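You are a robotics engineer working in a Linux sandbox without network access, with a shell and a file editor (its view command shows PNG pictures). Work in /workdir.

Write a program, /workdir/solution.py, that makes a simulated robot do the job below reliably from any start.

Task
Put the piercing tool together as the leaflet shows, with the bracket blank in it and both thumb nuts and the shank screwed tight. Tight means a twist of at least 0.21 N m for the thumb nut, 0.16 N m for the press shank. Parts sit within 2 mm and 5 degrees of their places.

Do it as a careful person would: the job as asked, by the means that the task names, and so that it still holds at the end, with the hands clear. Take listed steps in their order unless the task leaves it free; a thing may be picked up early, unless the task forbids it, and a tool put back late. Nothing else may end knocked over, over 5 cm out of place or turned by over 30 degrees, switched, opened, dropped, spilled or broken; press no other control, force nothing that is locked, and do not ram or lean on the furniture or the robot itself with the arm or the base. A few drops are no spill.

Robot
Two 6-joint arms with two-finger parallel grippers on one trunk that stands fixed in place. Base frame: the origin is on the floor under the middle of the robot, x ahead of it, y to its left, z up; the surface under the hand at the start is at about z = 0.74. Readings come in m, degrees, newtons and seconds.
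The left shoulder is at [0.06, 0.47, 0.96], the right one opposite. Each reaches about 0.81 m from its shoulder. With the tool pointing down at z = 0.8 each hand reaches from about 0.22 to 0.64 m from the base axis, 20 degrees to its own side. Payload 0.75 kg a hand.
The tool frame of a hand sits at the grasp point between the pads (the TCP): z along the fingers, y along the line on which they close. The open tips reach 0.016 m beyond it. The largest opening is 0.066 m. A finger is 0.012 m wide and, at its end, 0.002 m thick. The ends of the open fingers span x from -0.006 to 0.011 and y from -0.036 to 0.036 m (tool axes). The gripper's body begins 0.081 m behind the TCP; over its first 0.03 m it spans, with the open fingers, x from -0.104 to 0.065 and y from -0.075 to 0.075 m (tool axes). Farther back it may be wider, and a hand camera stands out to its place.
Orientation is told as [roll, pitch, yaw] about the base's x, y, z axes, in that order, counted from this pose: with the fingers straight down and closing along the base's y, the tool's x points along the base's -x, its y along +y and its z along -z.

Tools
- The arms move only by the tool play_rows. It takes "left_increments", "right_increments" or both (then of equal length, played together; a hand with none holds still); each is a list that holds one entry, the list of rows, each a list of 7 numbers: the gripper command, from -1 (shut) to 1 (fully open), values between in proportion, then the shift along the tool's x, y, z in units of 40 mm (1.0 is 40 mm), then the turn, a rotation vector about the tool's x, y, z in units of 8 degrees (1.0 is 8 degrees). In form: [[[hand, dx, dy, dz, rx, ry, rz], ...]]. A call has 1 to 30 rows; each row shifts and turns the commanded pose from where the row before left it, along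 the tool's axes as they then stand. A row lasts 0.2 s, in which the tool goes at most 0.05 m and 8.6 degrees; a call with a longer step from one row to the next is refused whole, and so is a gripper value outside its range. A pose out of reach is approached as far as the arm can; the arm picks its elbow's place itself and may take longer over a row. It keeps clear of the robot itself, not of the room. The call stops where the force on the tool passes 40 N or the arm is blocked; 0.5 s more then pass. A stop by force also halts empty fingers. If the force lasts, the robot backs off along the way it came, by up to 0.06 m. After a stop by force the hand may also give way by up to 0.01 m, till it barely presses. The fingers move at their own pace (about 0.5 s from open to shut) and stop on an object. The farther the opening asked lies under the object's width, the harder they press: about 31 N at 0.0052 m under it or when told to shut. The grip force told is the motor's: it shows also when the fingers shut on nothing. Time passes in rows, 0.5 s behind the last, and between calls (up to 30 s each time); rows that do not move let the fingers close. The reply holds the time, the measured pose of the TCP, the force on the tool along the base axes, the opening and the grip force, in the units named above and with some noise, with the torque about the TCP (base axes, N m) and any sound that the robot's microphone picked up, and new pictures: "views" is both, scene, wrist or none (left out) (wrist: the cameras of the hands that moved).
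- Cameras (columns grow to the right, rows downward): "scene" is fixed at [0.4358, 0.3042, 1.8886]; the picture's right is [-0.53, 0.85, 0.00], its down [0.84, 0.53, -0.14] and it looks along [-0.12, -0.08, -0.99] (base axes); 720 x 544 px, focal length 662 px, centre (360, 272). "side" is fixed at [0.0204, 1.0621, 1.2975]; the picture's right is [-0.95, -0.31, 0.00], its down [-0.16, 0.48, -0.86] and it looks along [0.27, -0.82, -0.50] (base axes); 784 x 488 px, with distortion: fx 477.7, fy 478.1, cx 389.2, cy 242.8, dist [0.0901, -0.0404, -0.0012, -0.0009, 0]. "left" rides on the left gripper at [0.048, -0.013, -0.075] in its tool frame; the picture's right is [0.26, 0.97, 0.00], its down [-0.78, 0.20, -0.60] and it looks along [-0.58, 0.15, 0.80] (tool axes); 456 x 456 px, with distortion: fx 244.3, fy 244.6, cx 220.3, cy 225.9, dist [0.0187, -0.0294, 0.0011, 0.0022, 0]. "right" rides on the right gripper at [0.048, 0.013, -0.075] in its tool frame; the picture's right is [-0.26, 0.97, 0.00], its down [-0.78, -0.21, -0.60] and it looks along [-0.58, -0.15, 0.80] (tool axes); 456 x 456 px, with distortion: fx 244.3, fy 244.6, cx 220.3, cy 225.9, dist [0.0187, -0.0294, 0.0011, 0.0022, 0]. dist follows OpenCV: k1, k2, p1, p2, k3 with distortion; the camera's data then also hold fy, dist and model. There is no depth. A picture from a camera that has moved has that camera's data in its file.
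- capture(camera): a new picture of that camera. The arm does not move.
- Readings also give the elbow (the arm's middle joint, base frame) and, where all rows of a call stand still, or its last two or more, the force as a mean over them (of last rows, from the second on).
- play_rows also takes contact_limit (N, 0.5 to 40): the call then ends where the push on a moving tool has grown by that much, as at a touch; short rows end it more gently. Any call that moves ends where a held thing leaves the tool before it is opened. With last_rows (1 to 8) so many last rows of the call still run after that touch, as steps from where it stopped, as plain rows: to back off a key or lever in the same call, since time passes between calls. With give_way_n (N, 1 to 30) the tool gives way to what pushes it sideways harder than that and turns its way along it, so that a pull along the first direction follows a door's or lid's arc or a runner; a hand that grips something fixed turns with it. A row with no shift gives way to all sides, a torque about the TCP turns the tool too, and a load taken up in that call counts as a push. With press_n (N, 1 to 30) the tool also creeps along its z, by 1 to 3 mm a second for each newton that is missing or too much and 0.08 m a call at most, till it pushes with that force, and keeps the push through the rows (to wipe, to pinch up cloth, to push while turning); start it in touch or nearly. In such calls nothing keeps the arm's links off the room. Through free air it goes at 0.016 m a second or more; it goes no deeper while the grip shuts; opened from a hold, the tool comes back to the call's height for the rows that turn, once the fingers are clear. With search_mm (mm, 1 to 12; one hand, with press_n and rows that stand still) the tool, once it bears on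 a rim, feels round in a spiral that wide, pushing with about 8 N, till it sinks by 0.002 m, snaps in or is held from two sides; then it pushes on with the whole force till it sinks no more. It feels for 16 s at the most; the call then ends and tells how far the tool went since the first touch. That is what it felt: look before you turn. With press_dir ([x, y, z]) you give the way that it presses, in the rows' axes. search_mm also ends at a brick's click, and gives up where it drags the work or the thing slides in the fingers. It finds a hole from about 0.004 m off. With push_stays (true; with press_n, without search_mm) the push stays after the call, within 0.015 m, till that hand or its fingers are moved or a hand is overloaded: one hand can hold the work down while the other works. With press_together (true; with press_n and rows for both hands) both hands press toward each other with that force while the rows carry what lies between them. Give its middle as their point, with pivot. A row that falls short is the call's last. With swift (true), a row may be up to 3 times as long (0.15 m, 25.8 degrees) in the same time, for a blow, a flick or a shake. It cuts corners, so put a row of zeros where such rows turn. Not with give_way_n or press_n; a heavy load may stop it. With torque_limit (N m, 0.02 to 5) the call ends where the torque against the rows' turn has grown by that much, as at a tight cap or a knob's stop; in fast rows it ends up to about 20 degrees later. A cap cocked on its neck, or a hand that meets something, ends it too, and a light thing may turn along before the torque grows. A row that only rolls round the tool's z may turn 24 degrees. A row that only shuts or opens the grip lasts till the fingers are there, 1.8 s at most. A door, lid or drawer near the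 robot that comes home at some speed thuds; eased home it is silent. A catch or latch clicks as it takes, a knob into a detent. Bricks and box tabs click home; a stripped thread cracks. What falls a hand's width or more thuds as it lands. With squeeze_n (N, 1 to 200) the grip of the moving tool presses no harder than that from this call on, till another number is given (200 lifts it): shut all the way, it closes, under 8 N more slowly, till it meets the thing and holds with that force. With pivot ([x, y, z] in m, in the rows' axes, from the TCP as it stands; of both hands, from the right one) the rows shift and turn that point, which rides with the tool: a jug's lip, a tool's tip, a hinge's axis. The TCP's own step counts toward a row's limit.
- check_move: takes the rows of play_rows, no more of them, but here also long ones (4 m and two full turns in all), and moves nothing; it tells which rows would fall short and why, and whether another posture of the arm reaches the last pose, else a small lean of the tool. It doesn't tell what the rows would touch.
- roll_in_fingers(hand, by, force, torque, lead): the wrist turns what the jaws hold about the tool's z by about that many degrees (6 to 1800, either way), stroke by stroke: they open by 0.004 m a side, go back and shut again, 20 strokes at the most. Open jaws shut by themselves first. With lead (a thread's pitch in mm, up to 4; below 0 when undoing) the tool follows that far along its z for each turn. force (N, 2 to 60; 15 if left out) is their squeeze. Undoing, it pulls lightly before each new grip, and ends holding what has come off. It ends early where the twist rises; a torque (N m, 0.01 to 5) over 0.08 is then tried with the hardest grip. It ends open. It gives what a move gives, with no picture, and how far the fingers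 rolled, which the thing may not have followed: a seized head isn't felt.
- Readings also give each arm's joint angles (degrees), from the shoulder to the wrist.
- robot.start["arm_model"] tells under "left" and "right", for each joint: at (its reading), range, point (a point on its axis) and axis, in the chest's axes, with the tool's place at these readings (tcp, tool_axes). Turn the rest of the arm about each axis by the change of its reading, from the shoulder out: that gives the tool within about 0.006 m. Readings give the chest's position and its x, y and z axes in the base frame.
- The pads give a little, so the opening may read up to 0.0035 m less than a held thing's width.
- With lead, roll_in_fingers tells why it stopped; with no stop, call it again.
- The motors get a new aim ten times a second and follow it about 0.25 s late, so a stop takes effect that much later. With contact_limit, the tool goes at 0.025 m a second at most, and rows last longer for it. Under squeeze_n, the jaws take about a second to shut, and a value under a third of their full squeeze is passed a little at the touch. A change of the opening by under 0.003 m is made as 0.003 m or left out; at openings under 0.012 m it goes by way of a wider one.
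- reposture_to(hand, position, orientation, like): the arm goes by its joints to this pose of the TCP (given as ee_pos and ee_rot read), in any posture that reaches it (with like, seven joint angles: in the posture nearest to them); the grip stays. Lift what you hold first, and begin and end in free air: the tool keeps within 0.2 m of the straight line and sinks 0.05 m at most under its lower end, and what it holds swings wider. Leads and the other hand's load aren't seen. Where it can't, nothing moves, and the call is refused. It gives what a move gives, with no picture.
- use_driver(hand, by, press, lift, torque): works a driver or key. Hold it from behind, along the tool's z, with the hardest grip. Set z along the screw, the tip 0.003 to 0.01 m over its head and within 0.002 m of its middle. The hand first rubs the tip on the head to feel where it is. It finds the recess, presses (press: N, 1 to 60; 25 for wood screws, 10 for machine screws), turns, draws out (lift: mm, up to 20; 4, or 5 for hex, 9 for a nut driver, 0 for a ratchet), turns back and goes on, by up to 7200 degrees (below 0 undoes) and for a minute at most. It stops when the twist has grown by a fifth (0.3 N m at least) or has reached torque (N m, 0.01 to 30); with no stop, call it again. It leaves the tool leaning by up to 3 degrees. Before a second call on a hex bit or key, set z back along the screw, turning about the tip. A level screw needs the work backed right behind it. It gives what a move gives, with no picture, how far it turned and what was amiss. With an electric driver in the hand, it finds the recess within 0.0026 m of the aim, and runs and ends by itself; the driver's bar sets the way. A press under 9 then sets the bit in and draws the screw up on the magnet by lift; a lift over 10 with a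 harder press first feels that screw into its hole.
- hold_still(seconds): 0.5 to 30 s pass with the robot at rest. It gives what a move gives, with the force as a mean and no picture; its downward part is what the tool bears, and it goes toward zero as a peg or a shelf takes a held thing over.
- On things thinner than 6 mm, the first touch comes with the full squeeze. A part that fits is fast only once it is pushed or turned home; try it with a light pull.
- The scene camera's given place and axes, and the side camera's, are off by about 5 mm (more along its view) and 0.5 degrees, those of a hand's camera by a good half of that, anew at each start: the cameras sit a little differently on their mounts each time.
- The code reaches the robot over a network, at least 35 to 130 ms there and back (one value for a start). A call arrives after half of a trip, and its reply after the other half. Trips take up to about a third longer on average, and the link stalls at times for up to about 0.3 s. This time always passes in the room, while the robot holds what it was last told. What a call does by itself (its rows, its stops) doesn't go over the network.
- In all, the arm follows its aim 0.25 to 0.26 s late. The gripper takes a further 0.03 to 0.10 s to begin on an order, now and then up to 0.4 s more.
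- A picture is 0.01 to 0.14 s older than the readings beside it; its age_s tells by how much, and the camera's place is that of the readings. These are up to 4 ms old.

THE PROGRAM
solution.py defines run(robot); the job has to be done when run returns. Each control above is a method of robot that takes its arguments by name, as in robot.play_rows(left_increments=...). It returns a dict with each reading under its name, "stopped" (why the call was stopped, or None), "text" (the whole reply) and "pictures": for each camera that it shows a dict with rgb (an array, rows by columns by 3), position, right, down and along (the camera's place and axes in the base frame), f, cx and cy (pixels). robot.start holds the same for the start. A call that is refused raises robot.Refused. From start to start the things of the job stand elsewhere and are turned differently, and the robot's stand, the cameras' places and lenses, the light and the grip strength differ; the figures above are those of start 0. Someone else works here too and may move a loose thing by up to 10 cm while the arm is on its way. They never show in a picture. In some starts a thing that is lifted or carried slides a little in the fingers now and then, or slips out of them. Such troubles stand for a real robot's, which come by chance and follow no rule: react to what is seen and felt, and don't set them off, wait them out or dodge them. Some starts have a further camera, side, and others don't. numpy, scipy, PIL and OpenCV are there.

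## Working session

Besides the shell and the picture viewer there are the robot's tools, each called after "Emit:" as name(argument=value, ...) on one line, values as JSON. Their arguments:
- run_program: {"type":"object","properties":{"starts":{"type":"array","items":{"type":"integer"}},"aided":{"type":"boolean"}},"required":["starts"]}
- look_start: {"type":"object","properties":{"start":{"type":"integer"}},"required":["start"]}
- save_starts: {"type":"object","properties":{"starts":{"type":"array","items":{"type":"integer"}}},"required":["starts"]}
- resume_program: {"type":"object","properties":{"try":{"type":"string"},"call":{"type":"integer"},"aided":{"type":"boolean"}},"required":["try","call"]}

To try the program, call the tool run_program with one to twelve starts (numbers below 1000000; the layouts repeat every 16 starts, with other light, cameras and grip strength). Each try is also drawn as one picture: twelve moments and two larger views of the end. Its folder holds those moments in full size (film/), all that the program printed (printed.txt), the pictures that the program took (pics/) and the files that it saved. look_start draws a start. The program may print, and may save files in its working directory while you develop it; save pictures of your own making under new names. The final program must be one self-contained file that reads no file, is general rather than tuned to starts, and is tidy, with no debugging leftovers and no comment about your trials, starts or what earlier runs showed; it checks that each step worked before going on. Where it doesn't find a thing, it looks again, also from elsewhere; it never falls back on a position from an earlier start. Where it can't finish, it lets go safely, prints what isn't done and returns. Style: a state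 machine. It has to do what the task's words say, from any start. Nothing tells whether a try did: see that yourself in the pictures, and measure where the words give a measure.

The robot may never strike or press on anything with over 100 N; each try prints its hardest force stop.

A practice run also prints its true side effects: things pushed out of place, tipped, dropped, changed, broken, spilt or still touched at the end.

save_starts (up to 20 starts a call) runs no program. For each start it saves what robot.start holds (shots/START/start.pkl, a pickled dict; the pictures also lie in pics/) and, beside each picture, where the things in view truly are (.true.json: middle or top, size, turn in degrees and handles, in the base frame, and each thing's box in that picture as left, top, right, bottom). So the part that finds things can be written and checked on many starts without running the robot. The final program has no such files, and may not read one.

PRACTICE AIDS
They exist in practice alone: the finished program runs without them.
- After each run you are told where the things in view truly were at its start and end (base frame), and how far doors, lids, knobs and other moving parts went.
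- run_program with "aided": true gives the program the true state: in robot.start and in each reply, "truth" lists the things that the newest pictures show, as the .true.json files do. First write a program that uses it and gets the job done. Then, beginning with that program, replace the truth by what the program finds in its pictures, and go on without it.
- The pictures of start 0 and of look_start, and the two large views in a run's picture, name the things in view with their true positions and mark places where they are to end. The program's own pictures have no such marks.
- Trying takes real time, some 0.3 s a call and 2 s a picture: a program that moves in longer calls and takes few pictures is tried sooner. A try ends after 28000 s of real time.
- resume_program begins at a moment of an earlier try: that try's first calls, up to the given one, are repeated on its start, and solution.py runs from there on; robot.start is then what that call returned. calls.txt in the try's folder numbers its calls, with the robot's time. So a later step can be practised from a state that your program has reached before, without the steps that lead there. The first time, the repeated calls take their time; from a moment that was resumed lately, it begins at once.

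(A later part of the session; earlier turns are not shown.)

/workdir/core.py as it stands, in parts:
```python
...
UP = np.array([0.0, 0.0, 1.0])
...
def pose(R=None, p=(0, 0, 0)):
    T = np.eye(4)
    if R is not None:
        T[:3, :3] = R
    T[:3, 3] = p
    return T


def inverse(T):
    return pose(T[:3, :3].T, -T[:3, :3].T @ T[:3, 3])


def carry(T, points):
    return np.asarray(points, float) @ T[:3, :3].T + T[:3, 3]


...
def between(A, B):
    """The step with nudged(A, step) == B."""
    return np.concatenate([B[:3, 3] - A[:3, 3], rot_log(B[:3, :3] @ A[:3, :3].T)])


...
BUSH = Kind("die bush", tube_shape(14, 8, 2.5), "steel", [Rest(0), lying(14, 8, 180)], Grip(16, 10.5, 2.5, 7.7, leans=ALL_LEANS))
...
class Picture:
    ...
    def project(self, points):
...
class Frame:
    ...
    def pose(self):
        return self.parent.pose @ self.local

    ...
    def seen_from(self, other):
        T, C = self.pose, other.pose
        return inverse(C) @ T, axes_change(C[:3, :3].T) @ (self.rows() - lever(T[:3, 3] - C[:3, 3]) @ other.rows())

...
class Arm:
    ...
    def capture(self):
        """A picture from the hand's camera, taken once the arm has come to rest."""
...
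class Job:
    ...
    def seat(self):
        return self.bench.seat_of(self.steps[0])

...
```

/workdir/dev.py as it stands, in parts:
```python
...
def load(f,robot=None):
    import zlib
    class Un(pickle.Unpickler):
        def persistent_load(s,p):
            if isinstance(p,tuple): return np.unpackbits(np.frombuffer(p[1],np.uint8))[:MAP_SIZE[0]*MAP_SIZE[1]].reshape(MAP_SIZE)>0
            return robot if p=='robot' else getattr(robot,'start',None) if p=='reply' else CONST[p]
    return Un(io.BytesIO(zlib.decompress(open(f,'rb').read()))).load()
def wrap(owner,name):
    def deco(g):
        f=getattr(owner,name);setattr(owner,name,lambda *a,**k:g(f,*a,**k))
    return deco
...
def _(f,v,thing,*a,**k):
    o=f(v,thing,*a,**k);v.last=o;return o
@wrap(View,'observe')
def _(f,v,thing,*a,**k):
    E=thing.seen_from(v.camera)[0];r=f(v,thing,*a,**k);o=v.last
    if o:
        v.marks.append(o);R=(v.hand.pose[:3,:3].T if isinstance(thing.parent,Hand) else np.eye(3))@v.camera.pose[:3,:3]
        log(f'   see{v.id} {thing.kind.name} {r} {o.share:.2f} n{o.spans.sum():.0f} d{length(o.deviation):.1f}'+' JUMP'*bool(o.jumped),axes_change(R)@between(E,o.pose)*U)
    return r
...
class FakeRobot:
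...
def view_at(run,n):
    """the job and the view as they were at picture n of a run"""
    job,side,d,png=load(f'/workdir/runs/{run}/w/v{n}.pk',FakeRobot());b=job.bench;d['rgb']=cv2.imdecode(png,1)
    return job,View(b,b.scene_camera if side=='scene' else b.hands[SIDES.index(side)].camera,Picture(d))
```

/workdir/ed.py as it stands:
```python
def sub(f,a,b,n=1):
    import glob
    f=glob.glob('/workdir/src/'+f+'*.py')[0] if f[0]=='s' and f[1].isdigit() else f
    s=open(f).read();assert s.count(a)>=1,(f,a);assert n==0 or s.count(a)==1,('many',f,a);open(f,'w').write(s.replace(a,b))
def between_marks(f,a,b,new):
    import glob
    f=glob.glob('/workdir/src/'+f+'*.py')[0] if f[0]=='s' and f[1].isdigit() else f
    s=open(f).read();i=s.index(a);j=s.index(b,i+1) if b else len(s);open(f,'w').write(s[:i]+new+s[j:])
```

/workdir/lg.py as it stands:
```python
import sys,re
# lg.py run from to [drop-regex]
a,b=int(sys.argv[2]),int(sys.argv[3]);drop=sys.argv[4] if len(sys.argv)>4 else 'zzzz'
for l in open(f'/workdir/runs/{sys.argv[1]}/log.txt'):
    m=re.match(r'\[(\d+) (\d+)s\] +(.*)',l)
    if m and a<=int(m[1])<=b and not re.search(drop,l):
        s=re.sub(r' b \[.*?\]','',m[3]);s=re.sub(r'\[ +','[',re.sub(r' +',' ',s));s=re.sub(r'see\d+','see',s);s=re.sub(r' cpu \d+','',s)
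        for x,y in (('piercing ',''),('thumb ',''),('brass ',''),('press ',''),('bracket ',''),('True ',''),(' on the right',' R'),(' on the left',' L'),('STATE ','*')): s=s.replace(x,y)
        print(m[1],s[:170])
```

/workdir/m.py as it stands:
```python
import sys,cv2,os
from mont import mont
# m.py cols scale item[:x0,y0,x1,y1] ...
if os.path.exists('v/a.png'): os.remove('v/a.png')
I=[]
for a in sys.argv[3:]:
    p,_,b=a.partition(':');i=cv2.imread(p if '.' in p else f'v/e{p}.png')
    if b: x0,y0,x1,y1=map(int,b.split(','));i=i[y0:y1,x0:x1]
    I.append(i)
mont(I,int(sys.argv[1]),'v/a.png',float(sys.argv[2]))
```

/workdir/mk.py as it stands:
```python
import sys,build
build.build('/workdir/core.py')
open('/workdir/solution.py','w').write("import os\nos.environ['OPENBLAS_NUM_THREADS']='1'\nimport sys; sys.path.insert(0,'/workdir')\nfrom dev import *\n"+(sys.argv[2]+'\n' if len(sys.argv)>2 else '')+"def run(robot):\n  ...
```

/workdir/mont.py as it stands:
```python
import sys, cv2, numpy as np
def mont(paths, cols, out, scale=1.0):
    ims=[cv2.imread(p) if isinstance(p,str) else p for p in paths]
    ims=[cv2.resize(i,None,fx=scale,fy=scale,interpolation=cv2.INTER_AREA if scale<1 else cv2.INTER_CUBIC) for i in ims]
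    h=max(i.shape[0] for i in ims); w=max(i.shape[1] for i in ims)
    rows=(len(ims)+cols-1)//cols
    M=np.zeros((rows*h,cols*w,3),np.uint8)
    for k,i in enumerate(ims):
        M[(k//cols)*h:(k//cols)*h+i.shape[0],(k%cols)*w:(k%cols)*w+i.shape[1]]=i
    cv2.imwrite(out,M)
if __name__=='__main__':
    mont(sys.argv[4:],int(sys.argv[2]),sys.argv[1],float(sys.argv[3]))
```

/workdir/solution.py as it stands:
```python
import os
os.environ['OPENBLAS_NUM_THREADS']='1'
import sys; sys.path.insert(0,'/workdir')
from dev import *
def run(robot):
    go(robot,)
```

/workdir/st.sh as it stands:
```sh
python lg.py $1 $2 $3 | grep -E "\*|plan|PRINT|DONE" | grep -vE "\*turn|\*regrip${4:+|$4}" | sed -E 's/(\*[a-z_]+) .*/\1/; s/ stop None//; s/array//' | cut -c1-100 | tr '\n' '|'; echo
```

```bash
cd /workdir && sh st.sh 027_start16 60 290 | cut -c1-1800; echo; sh st.sh 027_start30 160 302 | cut -c1-1500; python lg.py 027_start30 186 215 | cut -c1-130 | tail -42
```

```text
62 *release|65 *check|67 DONE die plate tries 1 misses 0 strokes 0 [0.5 -0.4 -0. ] tilt 0.0|67 *choose|69 plan die bush(383,323) left lean 3 cost 2.2|69 plan die bush(474,122) left lean 3 cost 2.2|69 *pick|81 *lift|83 *bring|84 *line_up|96 *insert|102 *push_home|102 *release|105 *check|111 *choose|113 plan die bush(383,323) left lean 3 cost 2.8|113 plan die bush(388,115) None|113 *pick|126 *lift|128 *bring|129 *line_up|147 *insert|150 *back_off|151 *line_up|169 PRINT Trouble: the die bush is not seen in the fingers|169 *recover|171 *leave_here|178 *choose|180 plan die bush(382,135) None|180 plan die bush(388,115) None|180 *search|187 *choose|189 *search|200 *choose|202 *search|242 *choose|244 *search|284 *choose|287 *search|287 *give_up|287 *finish|287 *report|287 PRINT Not done: die bush R, die bush L, blank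, spacer R, spacer L, die spring R, die spring L, p|

161 *check|163 DONE die bush R tries 1 misses 1 strokes 0 [0.2 -0.4 0. ] tilt 0.1|163 *choose|166 plan die bush(508,-27) right lean -15 cost 6.9 stop (0, ([303., -68., 0.]))|166 *pick|179 *lift|182 *set_down|191 *choose|194 plan die bush(304,-68) left lean 6 cost 2.4|194 *pick|207 *lift|209 *bring|210 *line_up|219 *insert|225 *back_off|226 *line_up|238 *insert|245 *push_home|248 *release|251 *check|258 *choose|261 plan die bush(432,49) None|261 *search|274 *choose|276 *search|283 *choose|285 *search|290 *choose|292 *search|300 *choose|302 *search|302 *give_up|302 *finish|302 *report|302 PRINT Not done: die bush L, blank, spacer R, spacer L, die spring R, die spring L, punch plate, |
186 move r 4.0 off [-0.3 -0.9 0.3 -0.3 0.1 0.2] F [-0.7 -0.7 1.7] 
187 move r 4.4 off [-0.4 -1.6 -0.3 -0.5 0.2 0.1] F [-1.4 -2.8 1.5] 
188 move r 4.0 off [0.5 -0.4 3.6 -0.1 -0.2 0.1] F [-1.1 -2.2 7. ] 
189 grip r 23.0 -> 22.4 0.1 
191 move r 35.1 off [-0.6 0.2 -0.1 0.4 0. -0.3] F [-0.4 -0.7 -1.9] 
191 *choose die bush L
193 move r 742.4 off [-3. -4.5 0.6 0.3 0.1 -0.4] F [0.3 -2.5 0.5] 
194 survey194 0.2s + - 
194 plan die bush(304,-68) left lean 6 cost 2.4 stop None
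194 *pick die bush L
195 grip l 66.0 -> 66.0 0.1 
197 move l 854.3 off [-3.3 -0.3 0.4 0.1 -0.5 -0.6] F [-2.8 6.6 1.3] 
198 see base 0.79 n789 d1.5 [0.3 1.1 -0.8 0. 0. 0.2]
198 see die bush 0.90 n176 d2.4 [-3.3 1.4 -1. 0.5 -0.1 0. ]
198 see shank 0.90 n436 d1.8 [0.6 -1.4 0.9 0. -0. 1.1]
198 see punch 0.47 n199 d1.6 [-0.6 0.4 -0. -0.1 0.1 -0.8]
199 grip l 25.0 -> 24.8 0.0 
200 move l 26.6 off [1.1 -0.6 -0.2 0.1 -0.1 0.2] F [0.2 0.4 0.7] 
201 move l 10.0 off [1.2 0.4 0.4 0.1 -0.2 0.3] F [1.3 -1.1 0.7] 
202 move l 10.0 off [1. -0.6 0.8 0. -0.1 0.5] F [0. 1.2 0.4] 
203 see die bush 0.84 n240 d3.2 [0. 1.2 -2. 0.5 0.2 0. ]
204 move l 3.4 off [0.4 -0.9 2.5 0.1 -0. 0.5] F [-0.8 -0.8 0.2] 
205 move l 2.6 off [-1.1 2. -2.4 0.4 0.2 0.4] F [1.9 -5.2 -0.1] 
206 move l 3.5 off [0. -1.1 0.7 -0.3 0. -0. ] F [2.3 -6.4 -2.6] 
207 grip l 0.0 -> 14.6 32.9 
207 *lift die bush L
208 move l 16.0 off [-0.2 -0.4 -2. 0.1 0.1 -0.2] F [0.2 -0.6 -2.3] 
209 see die bush 0.78 n144 d1.2 [-0.9 0.4 1.1 0.2 -0.6 -0. ]
209 *bring die bush L
210 move l 179.7 off [2.3 3.5 0.5 0.2 0.1 0.4] F [0.5 -1.1 1.3] 
210 *line_up die bush L
211 see base 0.89 n1404 d1.0 [0.5 0.4 -0.2 0.2 -0.2 0. ]
211 see die plate 0.79 n1700 d0.9 [0. 0.2 -0.1 -0. -0.1 -0. ]
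211 see die bush 0.70 n148 d0.3 [0.3 0. -0.6 0.1 0.4 0. ]
212 move l 10.1 off [-2.3 -0.7 0.1 -0.2 -0.1 -0.4] F [-3.6 4.5 0.7] 
213 move l 2.3 off [0.2 -0.9 0.1 -0. 0.1 -0.2] F [-4.3 5. 0.6] 
214 move l 1.0 off [-0.5 -0.5 0.3 0.1 0.1 0.1] F [0.9 0.3 -0.7] 
215 move l 0.6 off [0.2 -0.4 0.2 -0.2 0. 0.1] F [1.8 -1.8 -0.4] 
```

```bash
cd /workdir && python lg.py 027_start30 238 258 "see base|see die plate" | cut -c1-120 | sed -n 4,40p; echo; python lg.py 027_start16 96 111 "see base|see die plate" | cut -c1-120 | sed -n 3,40p; ls runs/027_start30/w/o25[1-8].jpg runs/027_start16/w/o1[01]?.jpg
```

```text
240 move l 4.0 off [-0.1 0.3 -0.4 0.1 0.1 0.1] F [-2.5 2.5 2.8] 
241 move l 1.5 off [-0.6 -0.1 1.6 0.2 0.3 -0.2] F [-2. 2.7 3.2] 
242 move l 3.2 off [-0.5 -0.1 3.1 -0.1 0.1 -0.2] F [-3.5 4.2 4.4] 
243 move l 4.6 off [-0.4 -0.1 4.6 -0.1 0.1 -0.2] F [-4.2 4.4 5.5] 
244 move l 6.1 off [-0.3 -0.1 6.1 -0.1 0. -0.2] F [-4.8 5.4 7.3] 
245 see die bush 0.87 n108 d0.6 [0.5 0.1 -0.1 -0. 2. -0. ]
245 *push_home die bush L
246 move l 1.6 off [-0.3 -0. 1.5 -0. 0. -0.2] F [-3.8 4.1 2.8] 
247 move l 3.1 off [-0.2 -0.1 3. -0. 0. -0.2] F [-3.8 4.5 4.7] 
248 move l 4.5 off [-0.3 0. 4.4 -0.1 -0. -0.2] F [-4.2 4.7 6.6] 
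248 *release die bush L
249 grip l 23.0 -> 22.4 0.0 
251 move l 20.2 off [0. -1.1 0.7 -0.2 0.1 -0.1] F [0.4 0.9 -2.1] 
251 *check die bush L
252 move l 30.6 off [-0.6 -0.1 0.4 -0.2 0.4 0.2] F [-3.8 5.1 -0.2] 
253 see base 0.86 n1357 d1.1 [0.2 0.4 -0.1 -0.1 -0.2 -0. ]
253 see die plate 0.63 n1950 d1.3 [-0. -0.2 0.3 -0.1 0.1 0.1]
253 see die bush False 0.47 n105 d1.8 JUMP [0.4 1.9 1.8 -1.6 -0.2 -0. ]
254 move l 6.8 off [-1.9 0.1 -0.1 0.4 0.1 -0.2] F [0.5 -0.5 0.9] 
255 see base 0.89 n1644 d0.5 [-0. 0.4 0.1 0.1 -0. -0. ]
255 see die plate 0.77 n1187 d1.5 [0. -0.2 -0.1 -0.1 -0.1 -0. ]
255 see die bush 0.48 n124 d3.4 [-0.9 2. -0. -0.2 -0. 0. ]
256 move l 29.9 off [-0.6 0.6 0.1 0.4 0.4 -0.3] F [0.6 -1. 1.5] 
258 see base 0.76 n1918 d1.6 [1.1 0.7 -0.5 -0. -0.2 0. ]
258 see die plate 0.70 n1997 d2.8 [-0.1 0. 0.3 -0.1 -0.3 -0.1]
258 see die bush False 0.46 n126 d2.2 JUMP [0.1 -4.6 5.4 -0.9 -15. -0.4]
258 *choose die bush L

97 move l 3.1 off [-1.1 0.8 -1.3 0.4 0.2 0. ] F [-1.4 0.8 1.3] 
98 move l 2.2 off [-0.8 0.8 1.3 0.3 0.2 0. ] F [-4.6 3.9 6. ] 
99 move l 3.2 off [-0.7 0.7 2.9 0.2 0.2 0. ] F [-3. 2.3 6.9] 
100 move l 4.5 off [-0.6 0.5 3.9 0.1 0.1 -0.1] F [-3.8 3.3 9.1] 
101 move l 5.5 off [-0.1 -0.3 4.5 -0. -0. -0.1] F [-4.6 3.7 9.8] 
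102 see die bush 0.46 n118 d1.3 [-0.2 -0.1 -0.1 -0. 0.3 0. ]
102 *push_home die bush R
102 *release die bush R
103 grip l 23.0 -> 22.6 0.2 
105 move l 20.2 off [1. 0. -2. 0.4 0.1 0.1] F [-0.8 0.8 -2.2] 
105 *check die bush R
106 move l 43.2 off [-0.7 3.1 -0.6 0.4 -0.2 0.6] F [0.9 -0.9 1. ] 
107 see base 0.75 n1497 d0.6 [-0.2 0. 0.2 0. -0. -0.1]
107 see die plate 0.59 n2237 d1.6 [-0.1 0.3 0.1 -0.2 -0.1 0.1]
107 see die bush False 0.46 n124 d2.4 JUMP [-0.8 -1.3 4. 1.3 1.2 -0. ]
108 move l 21.9 off [-0.5 1.1 -0.9 0. -0. -0.4] F [1.3 -0.1 1.7] 
109 see base 0.87 n1985 d1.0 [-0. -0.5 0.1 0. 0.2 0.1]
109 see die plate 0.61 n2376 d2.1 [-0.1 0.2 0.1 -0.1 -0.2 -0.2]
109 see die bush False 0.48 n118 d2.4 JUMP [-1.2 2. 5. 0.9 -9.3 0.1]
110 move l 14.7 off [0.4 -1. -0.5 0.1 -0. 0.4] F [-2.3 3.4 0.2] 
111 see base 0.91 n1057 d0.9 [-0.2 -0.5 -0.1 -0.1 0. -0.1]
111 see die plate 0.78 n1078 d1.1 [0. 0.1 0.2 0.1 -0.1 0. ]
111 see die bush 0.55 n97 d0.7 [0.7 -1. 2.6 -0.2 -4.4 0.1]
111 *choose die bush R
runs/027_start16/w/o102.jpg
runs/027_start16/w/o107.jpg
runs/027_start16/w/o109.jpg
runs/027_start16/w/o111.jpg
runs/027_start16/w/o113.jpg
runs/027_start16/w/o116.jpg
runs/027_start30/w/o253.jpg
runs/027_start30/w/o255.jpg
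runs/027_start30/w/o258.jpg
```

```bash
cd /workdir && cat > t_x.py <<'E'
from dev import *
ims=[]
for run,n in (('027_start30',253),('027_start30',255),('027_start30',258),('027_start16',107),('027_start16',109),('027_start16',111)):
    job,v=view_at(run,n);p=v.picture.project(carry(inverse(v.camera.pose),job.seat[:3,3]+.012*UP)[None])[0]
    a=cv2.getRectSubPix(v.picture.rgb.astype(np.uint8),(80,80),tuple(map(float,p)))[:,:,::-1]
    ims.append(cv2.LUT(cv2.resize(a,None,fx=4,fy=4,interpolation=cv2.INTER_CUBIC),(255*(np.arange(256)/255)**.7).astype(np.uint8)))
cv2.imwrite('v/a.png',np.vstack([np.hstack(ims[:3]),np.hstack(ims[3:])]))
E
python t_x.py; ls runs/027_start30; grep -n -i "bush" runs/027_start30/*.txt runs/027_start30/*.json 2>/dev/null | grep -v "^runs/027_start30/log" | head -5 | cut -c1-300
```

```text
calls.txt
film
film.png
log.txt
pics
printed.txt
rec.pkl
solution.py
w
runs/027_start30/printed.txt:2:[302] Not done: die bush on the left, bracket blank, brass spacer on the right, brass spacer on the left, die spring
runs/027_start30/printed.txt:3:end report die bush on the left calls 302 t 683 cpu 76
```

View /workdir/v/a.png

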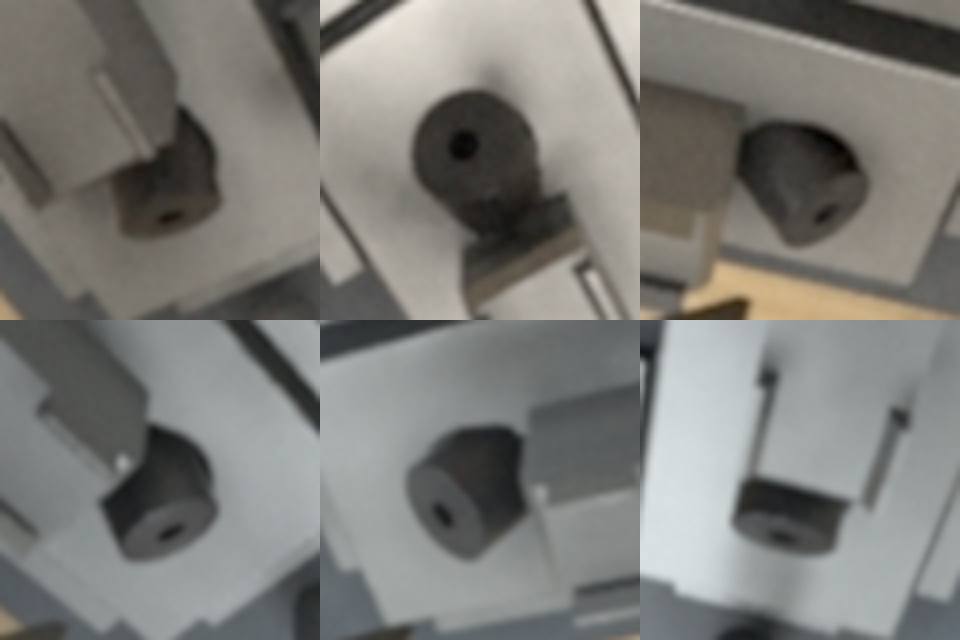

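```bash
cd /workdir && ls runs/027_start30/w/c25* runs/027_start16/w/c10*; python mk.py "resume='/workdir/runs/027_start30/w/c251_check.pk',first='probe'" '
def probe(j):
    h=j.leg.hand;T=j.seat@j.spin@j.leg.grasp
    tips=carry(T,[(PAD_MIDDLE+s*PAD_HALF_WIDTH,0,TIPS) for s in(1,-1)])[:,2].min()
    T=raised(T,j.seat[2,3]+.014-tips)
    settle(h,raised(T,.016),.001);h.set_opening(.005);j.watch_tool(j.bench.look(h));settle(h,raised(T,.012),.0007)
    b=h.bias
    for d in np.arange(10,-24,-2):
        glide(h,raised(T,d*MM));h.bias=b;h.rest(3)
        print("cmd %d at %.1f"%(d,-miss(h,T)[2]*1e3),h.force,"soft %.2f"%(h.softness()*1e3))
        if -miss(h,T)[2]<.0005 and d<-5: break
    glide(h,raised(T,.03));h.set_opening(.05);j.bench.look(h)
Job.probe=probe'
```

```text
runs/027_start16/w/c102_push_home.pk
runs/027_start16/w/c102_release.pk
runs/027_start16/w/c105_check.pk
runs/027_start30/w/c251_check.pk
runs/027_start30/w/c258_choose.pk
runs/027_start30/w/c25_recover.pk
```

Emit:
resume_program(try="027_start30", call=251)

```text
start 30: the program ran to its end; ended at 818 s after 123 calls; force stops 1, the hardest at 40 N; side effects: none; picture: runs/028_start30/film.png
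truly, at the start (base frame, m): die plate middle [0.29, 0.267, 0.759], turned -67.0 degrees; bracket blank middle [0.302, 0.414, 0.75], turned -30.0 degrees; punch plate middle [0.541, 0.346, 0.745], turned 78.0 degrees; top plate middle [0.62, -0.348, 0.753], turned 70.0 degrees; die bush middle [0.51, -0.026, 0.747], turned -164.0 degrees; brass spacer middle [0.518, 0.092, 0.75], turned -130.0 degrees; die spring middle [0.408, 0.166, 0.759], turned -165.0 degrees; piercing punch middle [0.474, -0.357, 0.745], turned -103.0 degrees; die bush middle [0.265, -0.011, 0.747], turned 38.0 degrees; brass spacer middle [0.45, 0.348, 0.75], turned -51.0 degrees; die spring middle [0.624, 0.269, 0.759], turned -129.0 degrees; piercing punch middle [0.338, -0.011, 0.745], turned 150.0 degrees; thumb nut middle [0.519, -0.138, 0.747], turned 17.0 degrees; thumb nut middle [0.321, -0.201, 0.747], turned -164.0 degrees; press shank middle [0.255, -0.132, 0.753], turned -140.0 degrees; leaflet middle [0.666, -0.015, 0.883], turned -92.0 degrees
truly, at the end (base frame, m): die plate middle [0.435, 0.004, 0.777], turned 90.0 degrees; bracket blank middle [0.302, 0.414, 0.75], turned -30.0 degrees; punch plate middle [0.541, 0.346, 0.745], turned 78.0 degrees; top plate middle [0.62, -0.348, 0.753], turned 70.0 degrees; die bush middle [0.434, 0.047, 0.773], turned -170.0 degrees; brass spacer middle [0.518, 0.092, 0.75], turned -130.0 degrees; die spring middle [0.408, 0.166, 0.759], turned -165.0 degrees; piercing punch middle [0.474, -0.357, 0.745], turned -103.0 degrees; die bush middle [0.435, -0.037, 0.765], turned -43.0 degrees; brass spacer middle [0.45, 0.348, 0.75], turned -51.0 degrees; die spring middle [0.624, 0.269, 0.759], turned -129.0 degrees; piercing punch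 middle [0.338, -0.011, 0.745], turned 150.0 degrees; thumb nut middle [0.519, -0.138, 0.747], turned 17.0 degrees; thumb nut middle [0.321, -0.201, 0.747], turned -164.0 degrees; press shank middle [0.255, -0.132, 0.753], turned -140.0 degrees
cmd 10 at 11.2 [-0.5  0.6  2.3] soft 1.44
cmd 8 at 10.4 [-1.1  1.5  3.6] soft 1.45
cmd 6 at 10.4 [-0.7  0.8  5.5] soft 1.45
cmd 4 at 10.3 [-0.5  2.5  8.8] soft 1.45
cmd 2 at 10.2 [-2.3  3.1  9.9] soft 1.45
cmd 0 at 10.4 [-1.4  2.7 12.8] soft 1.45
cmd -2 at 10.4 [-2.4  4.2 14.7] soft 1.45
cmd -4 at 10.4 [-7.8 10.8 16.2] soft 1.45
cmd -6 at 10.3 [-1.9  5.1 18.7] soft 1.45
cmd -8 at 10.3 [-4.7  5.8 20.8] soft 1.45
cmd -10 at 10.4 [-5.8  7.6 21.6] soft 1.46
cmd -12 at 10.3 [-9.9 12.4 23.1] soft 1.46
cmd -14 at 10.4 [-6.2  9.9 27.6] soft 1.46
cmd -16 at 10.3 [-12.   15.   26.6] soft 1.46
cmd -18 at 10.3 [-11.   14.9  28.8] soft 1.46
[291] Trouble: stopped in row 3 (left hand): the force on the tool passed its limit at 40 N (the readings are from a
[374] Not done: die bush on the left, bracket blank, brass spacer on the right, brass spacer on the left, die spring
end report die bush on the left calls 374 t 818 cpu 39
```

```bash
cd /workdir && python lg.py 027_start30 216 240 "see base|see die plate" | cut -c1-110 | tail -32;  python lg.py 027_start16 81 97 "see base|see die plate" | cut -c1-110; c=170,170,470,470; python m.py 4 1 runs/027_start30/w/o{218,225,237,245}.jpg runs/027_start16/w/o{83,85,95,102}.jpg >/dev/null 2>&1; ls runs/027_start30/w/o2[1-4]?.jpg runs/027_start16/w/o[89]?.jpg | tr '\n' ' ' | sed 's#runs/027_start##g'
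```

```text
218 move l 1.8 off [-0.4 0.8 -1.2 0.2 0.1 0.1] F [0.9 -0.2 -2. ] 
219 move l 1.5 off [-0. 0.4 -0.2 0.1 0.1 0.1] F [0.9 -1.5 -2.2] 
219 *insert die bush L
220 move l 3.0 off [1.1 -0.4 1.6 0. -0.1 0.1] F [2.8 -2.5 -1. ] 
221 move l 4.7 off [1.1 -0.7 2.4 -0.4 -0.4 -0.2] F [-1.3 1.8 2. ] 
222 move l 4.4 off [1. -0.6 2.9 -0.2 -0.3 -0.2] F [-3.3 5.3 3. ] 
223 move l 4.6 off [1. -0.7 4.4 -0.3 -0.3 -0.1] F [-3.3 3.6 3.9] 
224 move l 6.0 off [1. -0.7 5.8 -0.3 -0.4 -0.1] F [-1.4 2.3 7.9] 
225 see die bush 0.78 n112 d0.5 [-0.6 0. 0.5 0.2 -1.3 0. ]
225 *back_off die bush L
225 touch die bush -1.7
226 move l 7.1 off [1.6 -0.2 0.7 -0.2 -0.2 0.1] F [2.5 -2.7 -2.5] 
226 *line_up die bush L
227 see base 0.84 n1312 d1.5 [0.3 -0. 0.5 0. -0.2 -0.1]
227 see die plate 0.77 n1979 d0.9 [0.1 0. 0.2 0.1 0. 0. ]
227 see die bush 0.78 n124 d0.2 [0.2 0. -0.2 -0.2 0.2 -0. ]
228 move l 4.2 off [-1.6 1.3 -2.9 0.1 0. -0.4] F [3.6 -2.8 -2. ] 
229 move l 3.4 off [-1. 0.3 0.7 0.2 0.2 -0.1] F [-0.2 0.8 -1.9] 
230 move l 1.4 off [1.7 -0.8 3.1 -0.4 -0.3 -0.1] F [-4.5 5. 1.4] 
231 move l 3.5 off [1.4 -0.8 0.9 -0.2 -0.3 -0.1] F [-0.1 0.3 1.7] 
232 move l 1.9 off [0.5 -0.3 0.7 0. -0.1 -0.1] F [2.5 -2.5 -0.8] 
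233 see base 0.84 n1170 d0.6 [0.1 0.2 -0.1 -0. -0. 0. ]
233 see die plate 0.80 n1937 d1.2 [0. 0.1 0.1 0.1 -0. -0. ]
233 see die bush 0.73 n121 d0.5 [-0.1 -0.1 0. 0. -0. 0. ]
234 move l 1.4 off [-0.6 0.5 -1.1 0.3 -0. 0.1] F [4.9 -4.2 -1.4] 
235 move l 1.2 off [0.5 -0.1 -0.2 -0.2 -0.1 0.3] F [2.7 -2.2 -1.8] 
236 move l 0.5 off [0.6 -0.2 0. -0.1 -0.2 0.1] F [2.4 -1.3 -0.7] 
237 move l 0.7 off [0.6 -0.2 0. -0.1 -0.2 0.1] F [2.3 -2.3 -0.7] 
238 move l 0.7 off [0.6 -0.2 0. -0.1 -0.2 0.1] F [1.8 -1.3 -0.9] 
238 *insert die bush L
239 move l 3.1 off [0.5 0. 1. -0.1 -0.1 0.1] F [0.2 1.7 1.6] 
240 move l 4.0 off [-0.1 0.3 -0.4 0.1 0.1 0.1] F [-2.5 2.5 2.8] 
81 grip l 0.0 -> 14.4 32.3 
81 *lift die bush R
82 move l 16.0 off [-0.2 0.8 -4.2 0.2 -0. -0.2] F [0.1 1.2 -1.8] 
83 see die bush 0.80 n152 d1.3 [-0.2 0.5 0.2 -0.3 -0.9 -0. ]
83 *bring die bush R
84 move l 92.2 off [-1.7 -0.4 2.3 -0.2 0.1 -0.1] F [0.8 -0.4 0.7] 
84 *line_up die bush R
85 see base 0.84 n1144 d1.3 [-0.1 -1. -0. -0.3 0. -0. ]
85 see die plate 0.78 n1752 d1.5 [0.2 -0.4 0.1 -0. 0.2 -0.1]
85 see die bush 0.64 n158 d0.4 [0. 0.1 0.1 -0. 0.4 -0. ]
86 move l 7.1 off [1.6 -0. 1.3 0.2 -0.2 0.5] F [1.2 -2.3 -0.5] 
87 move l 2.0 off [0.7 0.5 0.6 0.2 -0.2 0.2] F [1.4 -0.9 -0.5] 
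88 move l 1.0 off [0.5 0.6 0.1 0.2 -0.1 0.2] F [1.9 -2.4 0.3] 
89 move l 0.8 off [-0.1 -0.8 -0.1 -0.3 0.1 -0.2] F [0.2 0. 0.5] 
90 move l 0.9 off [-0.1 -0.9 -0. -0.2 0. -0.2] F [0.4 -0.6 0.3] 
91 see base 0.88 n1010 d0.7 [0.2 -0.2 -0.1 0. -0.1 0. ]
91 see die plate 0.79 n1862 d0.9 [0.1 0. 0.3 0. 0.1 0. ]
91 see die bush 0.76 n132 d0.6 [-0.3 0.1 0.2 0.2 -0.7 0. ]
92 move l 0.8 off [-0. -0.9 -0.3 -0.3 -0. -0.2] F [3.1 -3.4 -0.2] 
93 move l 0.9 off [-0.1 -0.9 -0.1 -0.3 0. -0.2] F [2.1 -0.5 0.1] 
94 move l 0.9 off [-1. 1. 0.1 0.2 0.3 0. ] F [-1.5 0.6 -1. ] 
95 move l 1.4 off [-0.2 -0.6 -0. -0.1 -0. 0. ] F [0.3 -0.4 -0.3] 
96 move l 0.6 off [-0.1 -0.5 -0. -0.1 0. -0. ] F [1.7 -2.1 -0.6] 
96 *insert die bush R
97 move l 3.1 off [-1.1 0.8 -1.3 0.4 0.2 0. ] F [-1.4 0.8 1.3] 
16/w/o83.jpg 16/w/o85.jpg 16/w/o91.jpg 30/w/o211.jpg 30/w/o217.jpg 30/w/o225.jpg 30/w/o227.jpg 30/w/o233.jpg 30/w/o245.jpg 
```

```bash
cd /workdir && python m.py 4 1 runs/027_start30/w/o{209,225,233,245}.jpg:290,210,590,510 runs/027_start16/w/o{83,85,91,102}.jpg:290,210,590,510
```

```text
(no output)
```

View /workdir/v/a.png

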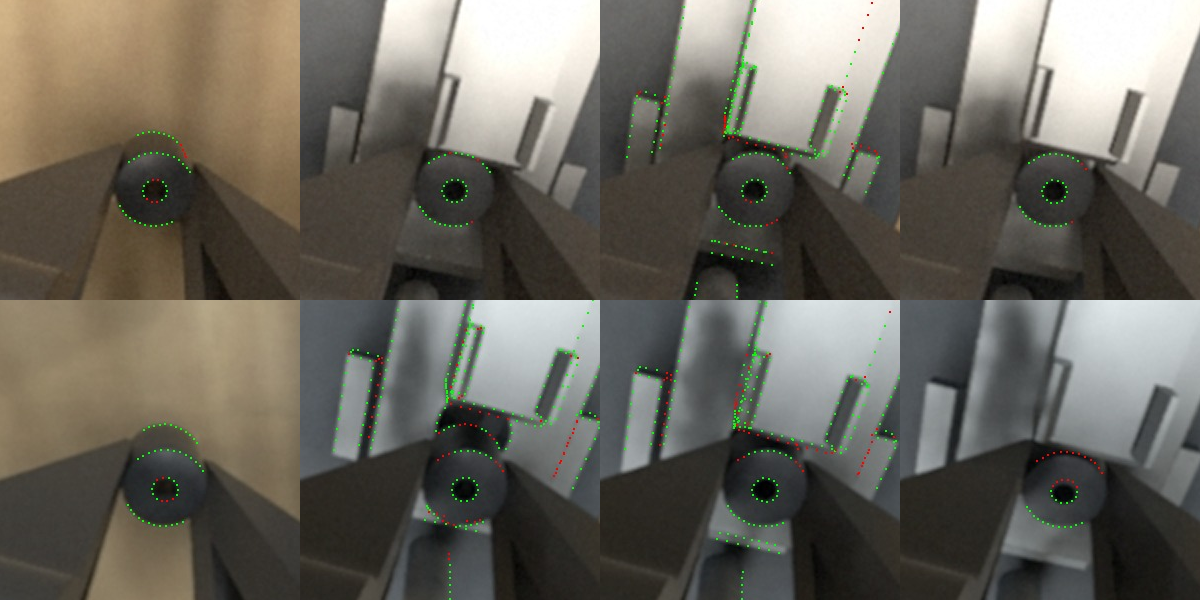

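```bash
cd /workdir && cat > solution.py <<'E'
def run(robot):
    r=robot.capture(camera='scene');T=r['truth'];T=T['things'] if isinstance(T,dict) else T
    for x in T:
        if x['name'] in('die bush','die plate'): print({k:v for k,v in x.items() if k in('name','centre','tilt','yaw','size')})
E
```

```text
(no output)
```

Emit:
resume_program(try="027_start30", call=261, aided=true)

```text
start 30: the program ran to its end; ended at 546 s after 1 calls; force stops 0; side effects: none; picture: runs/029_start30/film.png
truly, at the start (base frame, m): die plate middle [0.29, 0.267, 0.759], turned -67.0 degrees; bracket blank middle [0.302, 0.414, 0.75], turned -30.0 degrees; punch plate middle [0.541, 0.346, 0.745], turned 78.0 degrees; top plate middle [0.62, -0.348, 0.753], turned 70.0 degrees; die bush middle [0.51, -0.026, 0.747], turned -164.0 degrees; brass spacer middle [0.518, 0.092, 0.75], turned -130.0 degrees; die spring middle [0.408, 0.166, 0.759], turned -165.0 degrees; piercing punch middle [0.474, -0.357, 0.745], turned -103.0 degrees; die bush middle [0.265, -0.011, 0.747], turned 38.0 degrees; brass spacer middle [0.45, 0.348, 0.75], turned -51.0 degrees; die spring middle [0.624, 0.269, 0.759], turned -129.0 degrees; piercing punch middle [0.338, -0.011, 0.745], turned 150.0 degrees; thumb nut middle [0.519, -0.138, 0.747], turned 17.0 degrees; thumb nut middle [0.321, -0.201, 0.747], turned -164.0 degrees; press shank middle [0.255, -0.132, 0.753], turned -140.0 degrees; leaflet middle [0.666, -0.015, 0.883], turned -92.0 degrees
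truly, at the end (base frame, m): die plate middle [0.436, 0.004, 0.777], turned 90.0 degrees; bracket blank middle [0.302, 0.414, 0.75], turned -30.0 degrees; punch plate middle [0.541, 0.346, 0.745], turned 78.0 degrees; top plate middle [0.62, -0.348, 0.753], turned 70.0 degrees; die bush middle [0.436, 0.046, 0.772], turned 161.0 degrees; brass spacer middle [0.518, 0.092, 0.75], turned -130.0 degrees; die spring middle [0.408, 0.166, 0.759], turned -165.0 degrees; piercing punch middle [0.474, -0.357, 0.745], turned -103.0 degrees; die bush middle [0.436, -0.037, 0.765], turned -43.0 degrees; brass spacer middle [0.45, 0.348, 0.75], turned -51.0 degrees; die spring middle [0.624, 0.269, 0.759], turned -129.0 degrees; piercing punch middle [0.338, -0.011, 0.745], turned 150.0 degrees; thumb nut middle [0.519, -0.138, 0.747], turned 17.0 degrees; thumb nut middle [0.321, -0.201, 0.747], turned -164.0 degrees; press shank middle [0.255, -0.132, 0.753], turned -140.0 degrees
{'name': 'die plate', 'centre': [0.436, 0.004, 0.777], 'size': [0.128, 0.044, 0.038], 'yaw': 90.0, 'tilt': 0}
{'name': 'die bush', 'centre': [0.436, 0.046, 0.772], 'size': [0.016, 0.016, 0.014], 'yaw': 161.0, 'tilt': 41}
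{'name': 'die bush', 'centre': [0.436, -0.037, 0.765], 'size': [0.016, 0.016, 0.014], 'yaw': -43.0, 'tilt': 0}
```

```bash
cd /workdir && python - <<'E'
from ed import *
sub('dev.py','''    E=thing.seen_from(v.camera)[0];r=f(v,thing,*a,**k);o=v.last
''','''    E=thing.seen_from(v.camera)[0];v.first=v.taken=None;r=f(v,thing,*a,**k);o=v.taken or v.first
''')
sub('dev.py','''    o=f(v,thing,*a,**k);v.last=o;return o
''','''    o=f(v,thing,*a,**k);v.last=o;v.first=getattr(v,'first',None) or o;return o
@wrap(View,'_accept')
def _(f,v,fr,o,r):
    v.taken=o;f(v,fr,o,r)
''')
E
cat > t_x.py <<'E'
from dev import *
import re
for d in sorted(glob.glob('runs/02[67]_start*')):
    out=[]
    C=sorted((int(re.findall(r'/c(\d+)_',f)[0]),os.path.getmtime(f),f) for f in glob.glob(d+'/w/c*.pk'))
    for (n,_,f),(n2,_,f2) in zip(C,C[1:]):
        if n>700: break
        if f.endswith('insert.pk'):
            j0=load(f,FakeRobot())[0]
            if j0.steps[0].kind is not BUSH: continue
            j=load(f2,FakeRobot())[0];t=j.leg.thing;h=j.leg.hand
            before=between(j.seat,h.pose@j0.leg.thing.local)*U;B=j.seat[:3,:3].T
            out.append('%s z%.1f(%.1f,%.1f) %+.0f/%+.0f'%('ok' if 'push' in f2 else 'MISS',before[2],*(B@before[:3])[:2]*[np.sign(j.steps[0].seat[0,3]),1],(between(j0.leg.thing.local,t.local)*U)[4],(between(t.local@j.leg.grasp,np.eye(4))*U)[4]))
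    print(d[5:].replace('_start','s'),'; '.join(out[:9]))
E
python t_x.py
```

```text
026s16 ok z6.2(0.8,0.1) +0/-0
026s18 MISS z9.3(0.6,5.0) +7/+2; MISS z11.6(2.3,4.1) +0/+9; MISS z11.0(1.8,4.4) +0/+10; MISS z10.9(-1.2,4.0) +0/+10; MISS z10.8(0.5,3.8) -0/+11; MISS z11.2(2.6,3.8) +0/+11; MISS z11.2(0.0,3.8) -0/+11; MISS z11.5(-0.8,4.2) -0/+11; MISS z11.2(2.0,3.9) +0/+11
026s19 ok z5.3(0.4,-0.1) +0/-0; MISS z10.8(-0.4,1.4) +0/+0; MISS z11.0(-1.1,1.9) +0/+0; ok z5.9(1.0,-0.4) +0/+0
026s23 ok z5.7(0.4,-0.3) +0/+0; ok z7.4(-1.5,0.2) -0/-5
026s26 ok z7.1(1.2,1.0) +0/+1; ok z6.8(1.0,-0.6) +0/+1
026s28 
026s29 ok z6.7(1.3,0.7) +0/-0; ok z9.1(0.9,0.4) -0/-0; MISS z10.7(-1.0,0.6) -0/-1; MISS z11.2(-1.0,-0.7) +0/-2; MISS z11.2(-1.1,0.1) -0/-1; MISS z10.4(-0.3,0.7) -0/-1; ok z5.7(0.2,-0.5) +0/-1
026s31 ok z5.2(1.3,0.3) +1/-1; MISS z11.0(-1.1,0.8) +0/+1; MISS z10.4(0.3,0.7) -0/+1; MISS z10.2(0.2,0.9) -0/+2; MISS z10.3(0.1,0.8) -0/+1; ok z7.7(0.6,-0.6) +0/+1
027s16 ok z8.4(0.4,-0.2) +6/-5; MISS z14.2(4.8,-0.8) +0/-10
027s17 MISS z10.4(-0.6,-0.1) -0/+1; ok z5.6(0.8,0.3) +0/-0; ok z5.9(0.2,-0.2) +0/+0
027s18 MISS z10.5(0.3,1.9) -0/-1; MISS z10.2(0.2,1.8) -0/-1; MISS z10.8(0.1,1.6) -0/-0; MISS z10.2(0.1,1.6) -0/-0; ok z8.7(0.7,1.2) -0/-0; MISS z10.7(-2.4,0.3) -0/-5; MISS z12.6(-2.4,2.3) -0/-5; MISS z12.9(-2.2,4.5) -0/-4; MISS z10.8(-2.0,1.1) -0/-4
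027s20 ok z5.1(0.7,-0.0) +0/+0; ok z7.0(1.1,0.3) +0/+1
027s27 ok z5.7(0.8,0.4) +0/-0; ok z6.9(0.1,-0.4) +0/-0
027s28 
027s30 MISS z10.0(0.1,1.1) +0/-0; ok z7.2(0.6,-0.4) -0/-0; MISS z10.1(-0.8,1.3) -0/+1; ok z8.8(-0.2,-0.2) +0/+3
027s34 ok z9.0(-0.1,0.9) -0/-1; ok z6.8(0.9,-0.3) -0/-0
```

```bash
cd /workdir && grep -E "^\[(169|17[0-8]) " runs/027_start16/log.txt | cut -c1-250; echo; sh st.sh 027_start18 2073 2310 | cut -c1-1500;  sh st.sh 027_start34 1604 2646 | sed -E 's/[0-9]+ \*(turn|regrip)\|//g' | cut -c1-1200
```

```text
[169 303s]    move l 4.2 off [-1.  -3.9  1.2 -0.3 -0.3 -0.4] F [ 10.  -18.4  -0.7] b [-1.  -0.5 -1.6 -0.9 -2.   0.6] 
[169 303s] PRINT Trouble: the die bush is not seen in the fingers
[169 303s] STATE recover die bush on the right cpu 30
[171 306s]    move l 49.7 off [ -3.9  20.1 -14.8   3.4   2.5   0.9] F [ 0.3 -0.2 -2.6] b [-0.2  0.1 -0.6 -0.6 -1.4  0.5] 
[171 306s] STATE leave_here die bush on the right cpu 30
[172 307s]    move l 6.0 off [-0.5  0.7 -0.9  0.2  0.2  0. ] F [-1.8  1.2  0.6] b [ 0.   0.1 -0.   0.   0.1 -0. ] 
[173 308s]    move l 5.1 off [-0.3  0.6 -2.7  0.4  0.3  0.1] F [-0.5 -0.8  0.5] b [ 0.   0.3 -0.1  0.   0.1 -0. ] 
[174 309s]    move l 3.4 off [-1.2  1.5 -0.3  0.5  0.5  0. ] F [-2.4  1.6  5.1] b [ 0.   0.1 -0.1  0.   0.3 -0. ] 
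[175 310s]    move l 6.0 off [ 0.6 -0.2  5.1  0.1  0.   0.1] F [-3.1  4.5 12.5] b [ 0.  -0.3 -0.3  0.1  0.3 -0.1] 
[176 312s]    grip l 23.0 -> 22.6 0.0 
[178 314s]    move l 35.0 off [ 0.6 -0.2 -1.9  0.2  0.2 -0.3] F [-1.1  0.2 -2.9] b [ 0.   0.3 -0.3  0.   0.1  0.1] 
[178 314s] STATE choose die bush on the right cpu 31

2073 DONE nut L tries 1 misses 0 strokes 23 [0.5 -0.1 -0. ] tilt 0.2|2073 *choose|2076 plan shank/(393,-90,-124) right lean 90 cost 14.9 stop (1, ([369., -156., 120.]))|2076 *pick|2089 *lift|2091 *set_down|2100 *choose|2102 plan shank/(369,-155,120) right lean 38 cost 10.9|2102 *pick|2112 *lift|2114 *bring|2116 *line_up|2122 *insert|2133 *start_thread|2142 *line_up|2160 *insert|2168 *start_thread|2184 PRINT Trouble: the fingers miss the shank|2184 *recover|2187 *check|2193 *choose|2196 plan shank/(473,8,12) right lean -110 cost 15.7 stop (1, ([347., 86., 30.]))|2196 *pick|2200 *choose|2203 *search|2213 *choose|2216 plan shank/(469,6,-172) left lean 38 cost 11.0|2216 *pick|2220 *choose|2223 plan shank/(473,8,12) right lean 110 cost 16.3 stop (1, ([347., 86., 30.]))|2223 *pick|2227 *choose|2230 plan shank/(471,9,24) right lean -110 cost 17.7 stop (1, ([347., 86., 30.]))|2230 *pick|2234 *choose|2237 *search|2245 *choose|2247 *search|2259 *choose|2262 plan shank/(471,12,36) right SKEW lean 110 cost 22.2 stop (1, ([347., 86., 30.]))|2262 *pick|2266 *choose|2269 plan shank/(472,9,21) right lean -110 cost 19.3 stop (1, ([347., 86., 30.]))|2269 *pick|2273 *choose|2276 *search|2307 *choose|2307 *give_up|2307 *finish|2308 *report|2308 PRINT Not done: shank|
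1604 DONE nut L tries 1 misses 0 strokes 22 [-0. -0.1 0. ] tilt 0.2|1604 *choose|1607 plan shank/(393,-91,-124) right lean 90 cost 14.8 stop (1, ([369., -46., 180.]))|1607 *pick|1619 *lift|1621 *set_down|1630 *choose|1633 plan shank/(370,-44,180) left lean 38 cost 10.8|1633 *pick|1644 *lift|1646 *bring|1647 *line_up|1659 *insert|1669 *start_thread|2151 *check|2157 *return_to_screw|2463 *check|2467 *return_to_screw|2642 *check|2644 DONE shank tries 4 misses 0 strokes 80 [-0.1 1.7 -0. ] tilt 0.5|2644 *choose|2644 *finish|2646 *report|2646 PRINT The tool is together, with the nuts and the shank tight.|
```

```bash
cd /workdir && python lg.py 027_start34 1669 1712 "see base|see top|see punch p|see nut|move" | cut -c1-100 | head -40; echo ...; python lg.py 027_start34 2118 2160 "see base|see top|see punch p|see nut|move" | cut -c1-100 | tail -32
```

```text
1669 see shank 0.66 n445 d3.2 [-0.2 0.1 -0.5 -0.2 0.2 -0.2]
1669 *start_thread shank
1674 roll 30 -> 30 tw 0.08 o 26.2 [-3. -0.7 2.5] 
1681 *turn shank
1682 grip l 35.0 -> 35.1 0.0 
1682 *regrip shank
1684 roll -30 -> -0 tw -0.02 o 35.1 [-1.4 -0.6 -0.4] 
1685 see base 0.99 n426 d0.6 [-0.3 0.2 -0.2 -0. 0.1 0. ]
1685 see top plate 0.90 n530 d1.0 [-0.1 -0.4 0.1 0.1 -0. 0. ]
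1685 see nut 0.91 n375 d2.0 [0. 0.3 0.5 -0.2 0.1 0. ]
1686 grip l 0.0 -> 26.2 32.8 
1687 *turn shank
1688 roll 20 -> 20 tw -0.04 o 26.2 [-0.8 -0. -0.3] 
1689 roll 10 -> 30 tw 0.01 o 26.2 [-0.5 -0.4 -0.1] 
1690 grip l 35.0 -> 35.1 0.1 
1690 *regrip shank
1692 roll -30 -> -0 tw -0.04 o 35.1 [-1.1 0.9 0.2] 
1693 see base 0.94 n463 d0.4 [-0.2 0. -0.1 -0.1 0. 0. ]
1693 see top plate 0.91 n542 d0.8 [-0. -0.1 0.1 0.1 0. -0. ]
1693 see nut 0.91 n376 d1.8 [0. 0.3 0.5 -0.1 0.1 0. ]
1693 see nut 0.87 n51 d1.0 [0.2 -0.5 -0.1 0.1 -0.1 -0. ]
1694 grip l 0.0 -> 26.2 33.4 
1695 *turn shank
1696 roll 20 -> 20 tw -0.15 o 26.2 [-0.5 -0.1 0.2] 
1697 roll 10 -> 30 tw -0.01 o 26.2 [-0.4 -0.3 0.3] 
1698 grip l 35.0 -> 35.1 0.2 
1698 *regrip shank
1700 roll -30 -> -0 tw -0.00 o 35.1 [0.3 -0.2 -0.3] 
1701 see base 0.99 n435 d0.5 [-0.3 -0. -0.2 -0.1 0.1 0. ]
1701 see top plate 0.90 n542 d1.9 [0. 0.4 0.6 -0. 0. -0. ]
1701 see nut 0.91 n380 d0.8 [0. 0.1 0.2 -0. 0. 0. ]
1702 grip l 0.0 -> 26.2 33.4 
1703 *turn shank
1704 roll 20 -> 20 tw 0.00 o 26.2 [0.9 0.1 -0.2] 
1705 roll 10 -> 30 tw -0.00 o 26.2 [0.9 -0.1 -0.1] 
1706 grip l 35.0 -> 35.4 0.1 
1706 *regrip shank
1708 roll -30 -> -0 tw -0.05 o 35.4 [-1.2 -0.2 0.7] 
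1709 see base 0.99 n431 d0.6 [-0.4 0. -0.2 -0. 0.1 0. ]
1709 see top plate 0.89 n541 d0.8 [0. -0.2 0.2 0.1 -0. 0. ]
...
2143 grip l 0.0 -> 26.2 32.9 
2144 *turn shank
2145 roll 8 -> 8 tw -0.01 o 26.2 [-0.3 0. 1.3] 
2146 roll 8 -> 16 tw -0.03 o 26.2 [-0.1 0.2 1.3] 
2147 roll 8 -> 24 tw 0.09 o 26.2 [0.2 -0.2 1.3] 
2148 roll 6 -> 30 tw 0.22 o 26.2 [0. -0.4 1.3] 
2149 mean 0.21
2150 grip l 35.0 -> 35.1 0.1 
2151 *check shank
2153 see base 0.92 n454 d1.2 [-0.5 0.9 0. 0.2 0.2 -0. ]
2153 see top plate 0.87 n561 d0.8 [0.2 -0. -0.1 -0. 0.1 0.1]
2153 see punch plate 0.88 n169 d1.0 [1.7 0. 0. 0. 0. 0.1]
2153 see die plate 0.63 n225 d0.1 [-0.1 -0. 0. 0. -0. -0.1]
2153 see nut 0.90 n92 d1.3 [-0.3 -0.2 -0.2 0.1 -0.1 -0. ]
2153 see nut 0.89 n120 d1.7 [0. 0.6 0.1 -0.2 -0.1 -0. ]
2153 see shank 0.84 n377 d0.7 [-0. 0.8 0. -0.7 -0.1 0. ]
2155 see base 0.78 n759 d1.0 [0.2 -0.7 0.3 -0. 0.1 0.1]
2155 see top plate 0.95 n927 d2.9 [-0.2 0.5 0.5 -0.1 -0.2 0.2]
2155 see punch plate 0.96 n665 d4.3 [-1.9 -0. -0.3 0. -0. -0.3]
2155 see die plate 0.54 n938 d1.2 [0.1 0.2 -0.3 0. 0. 0. ]
2155 see nut 0.93 n303 d2.1 [-0.1 -0.4 -0.2 0.2 0.2 0. ]
2155 see nut 0.87 n234 d3.3 [0.3 0.4 0.3 -0.3 0.3 -0.1]
2155 see shank 0.79 n387 d0.2 [0. 0.3 0.4 -0.3 -0.2 -0. ]
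2157 see base 0.87 n378 d1.6 [-0.1 0.2 0.2 -0. 0.3 0.1]
2157 see top plate 0.84 n619 d3.2 [0.3 0.7 -0.9 -0.1 -0.1 -0.1]
2157 see punch plate 0.99 n112 d2.7 [1.2 -0. 0. 0. 0. 0.2]
2157 see die plate 0.85 n187 d1.6 [0.6 0.3 -0. 0. -0.1 -0.1]
2157 see nut 0.93 n249 d2.8 [-0.3 -0.6 0.1 0.2 -0. -0. ]
2157 see nut 0.91 n276 d2.8 [-0.4 0.5 0.3 -0.1 -0.1 0. ]
2157 see shank 0.77 n358 d1.7 [-0. -0.1 0.1 -0.3 -0.2 -0. ]
2157 *return_to_screw shank
2158 grip l 35.0 -> 35.1 0.0 
```

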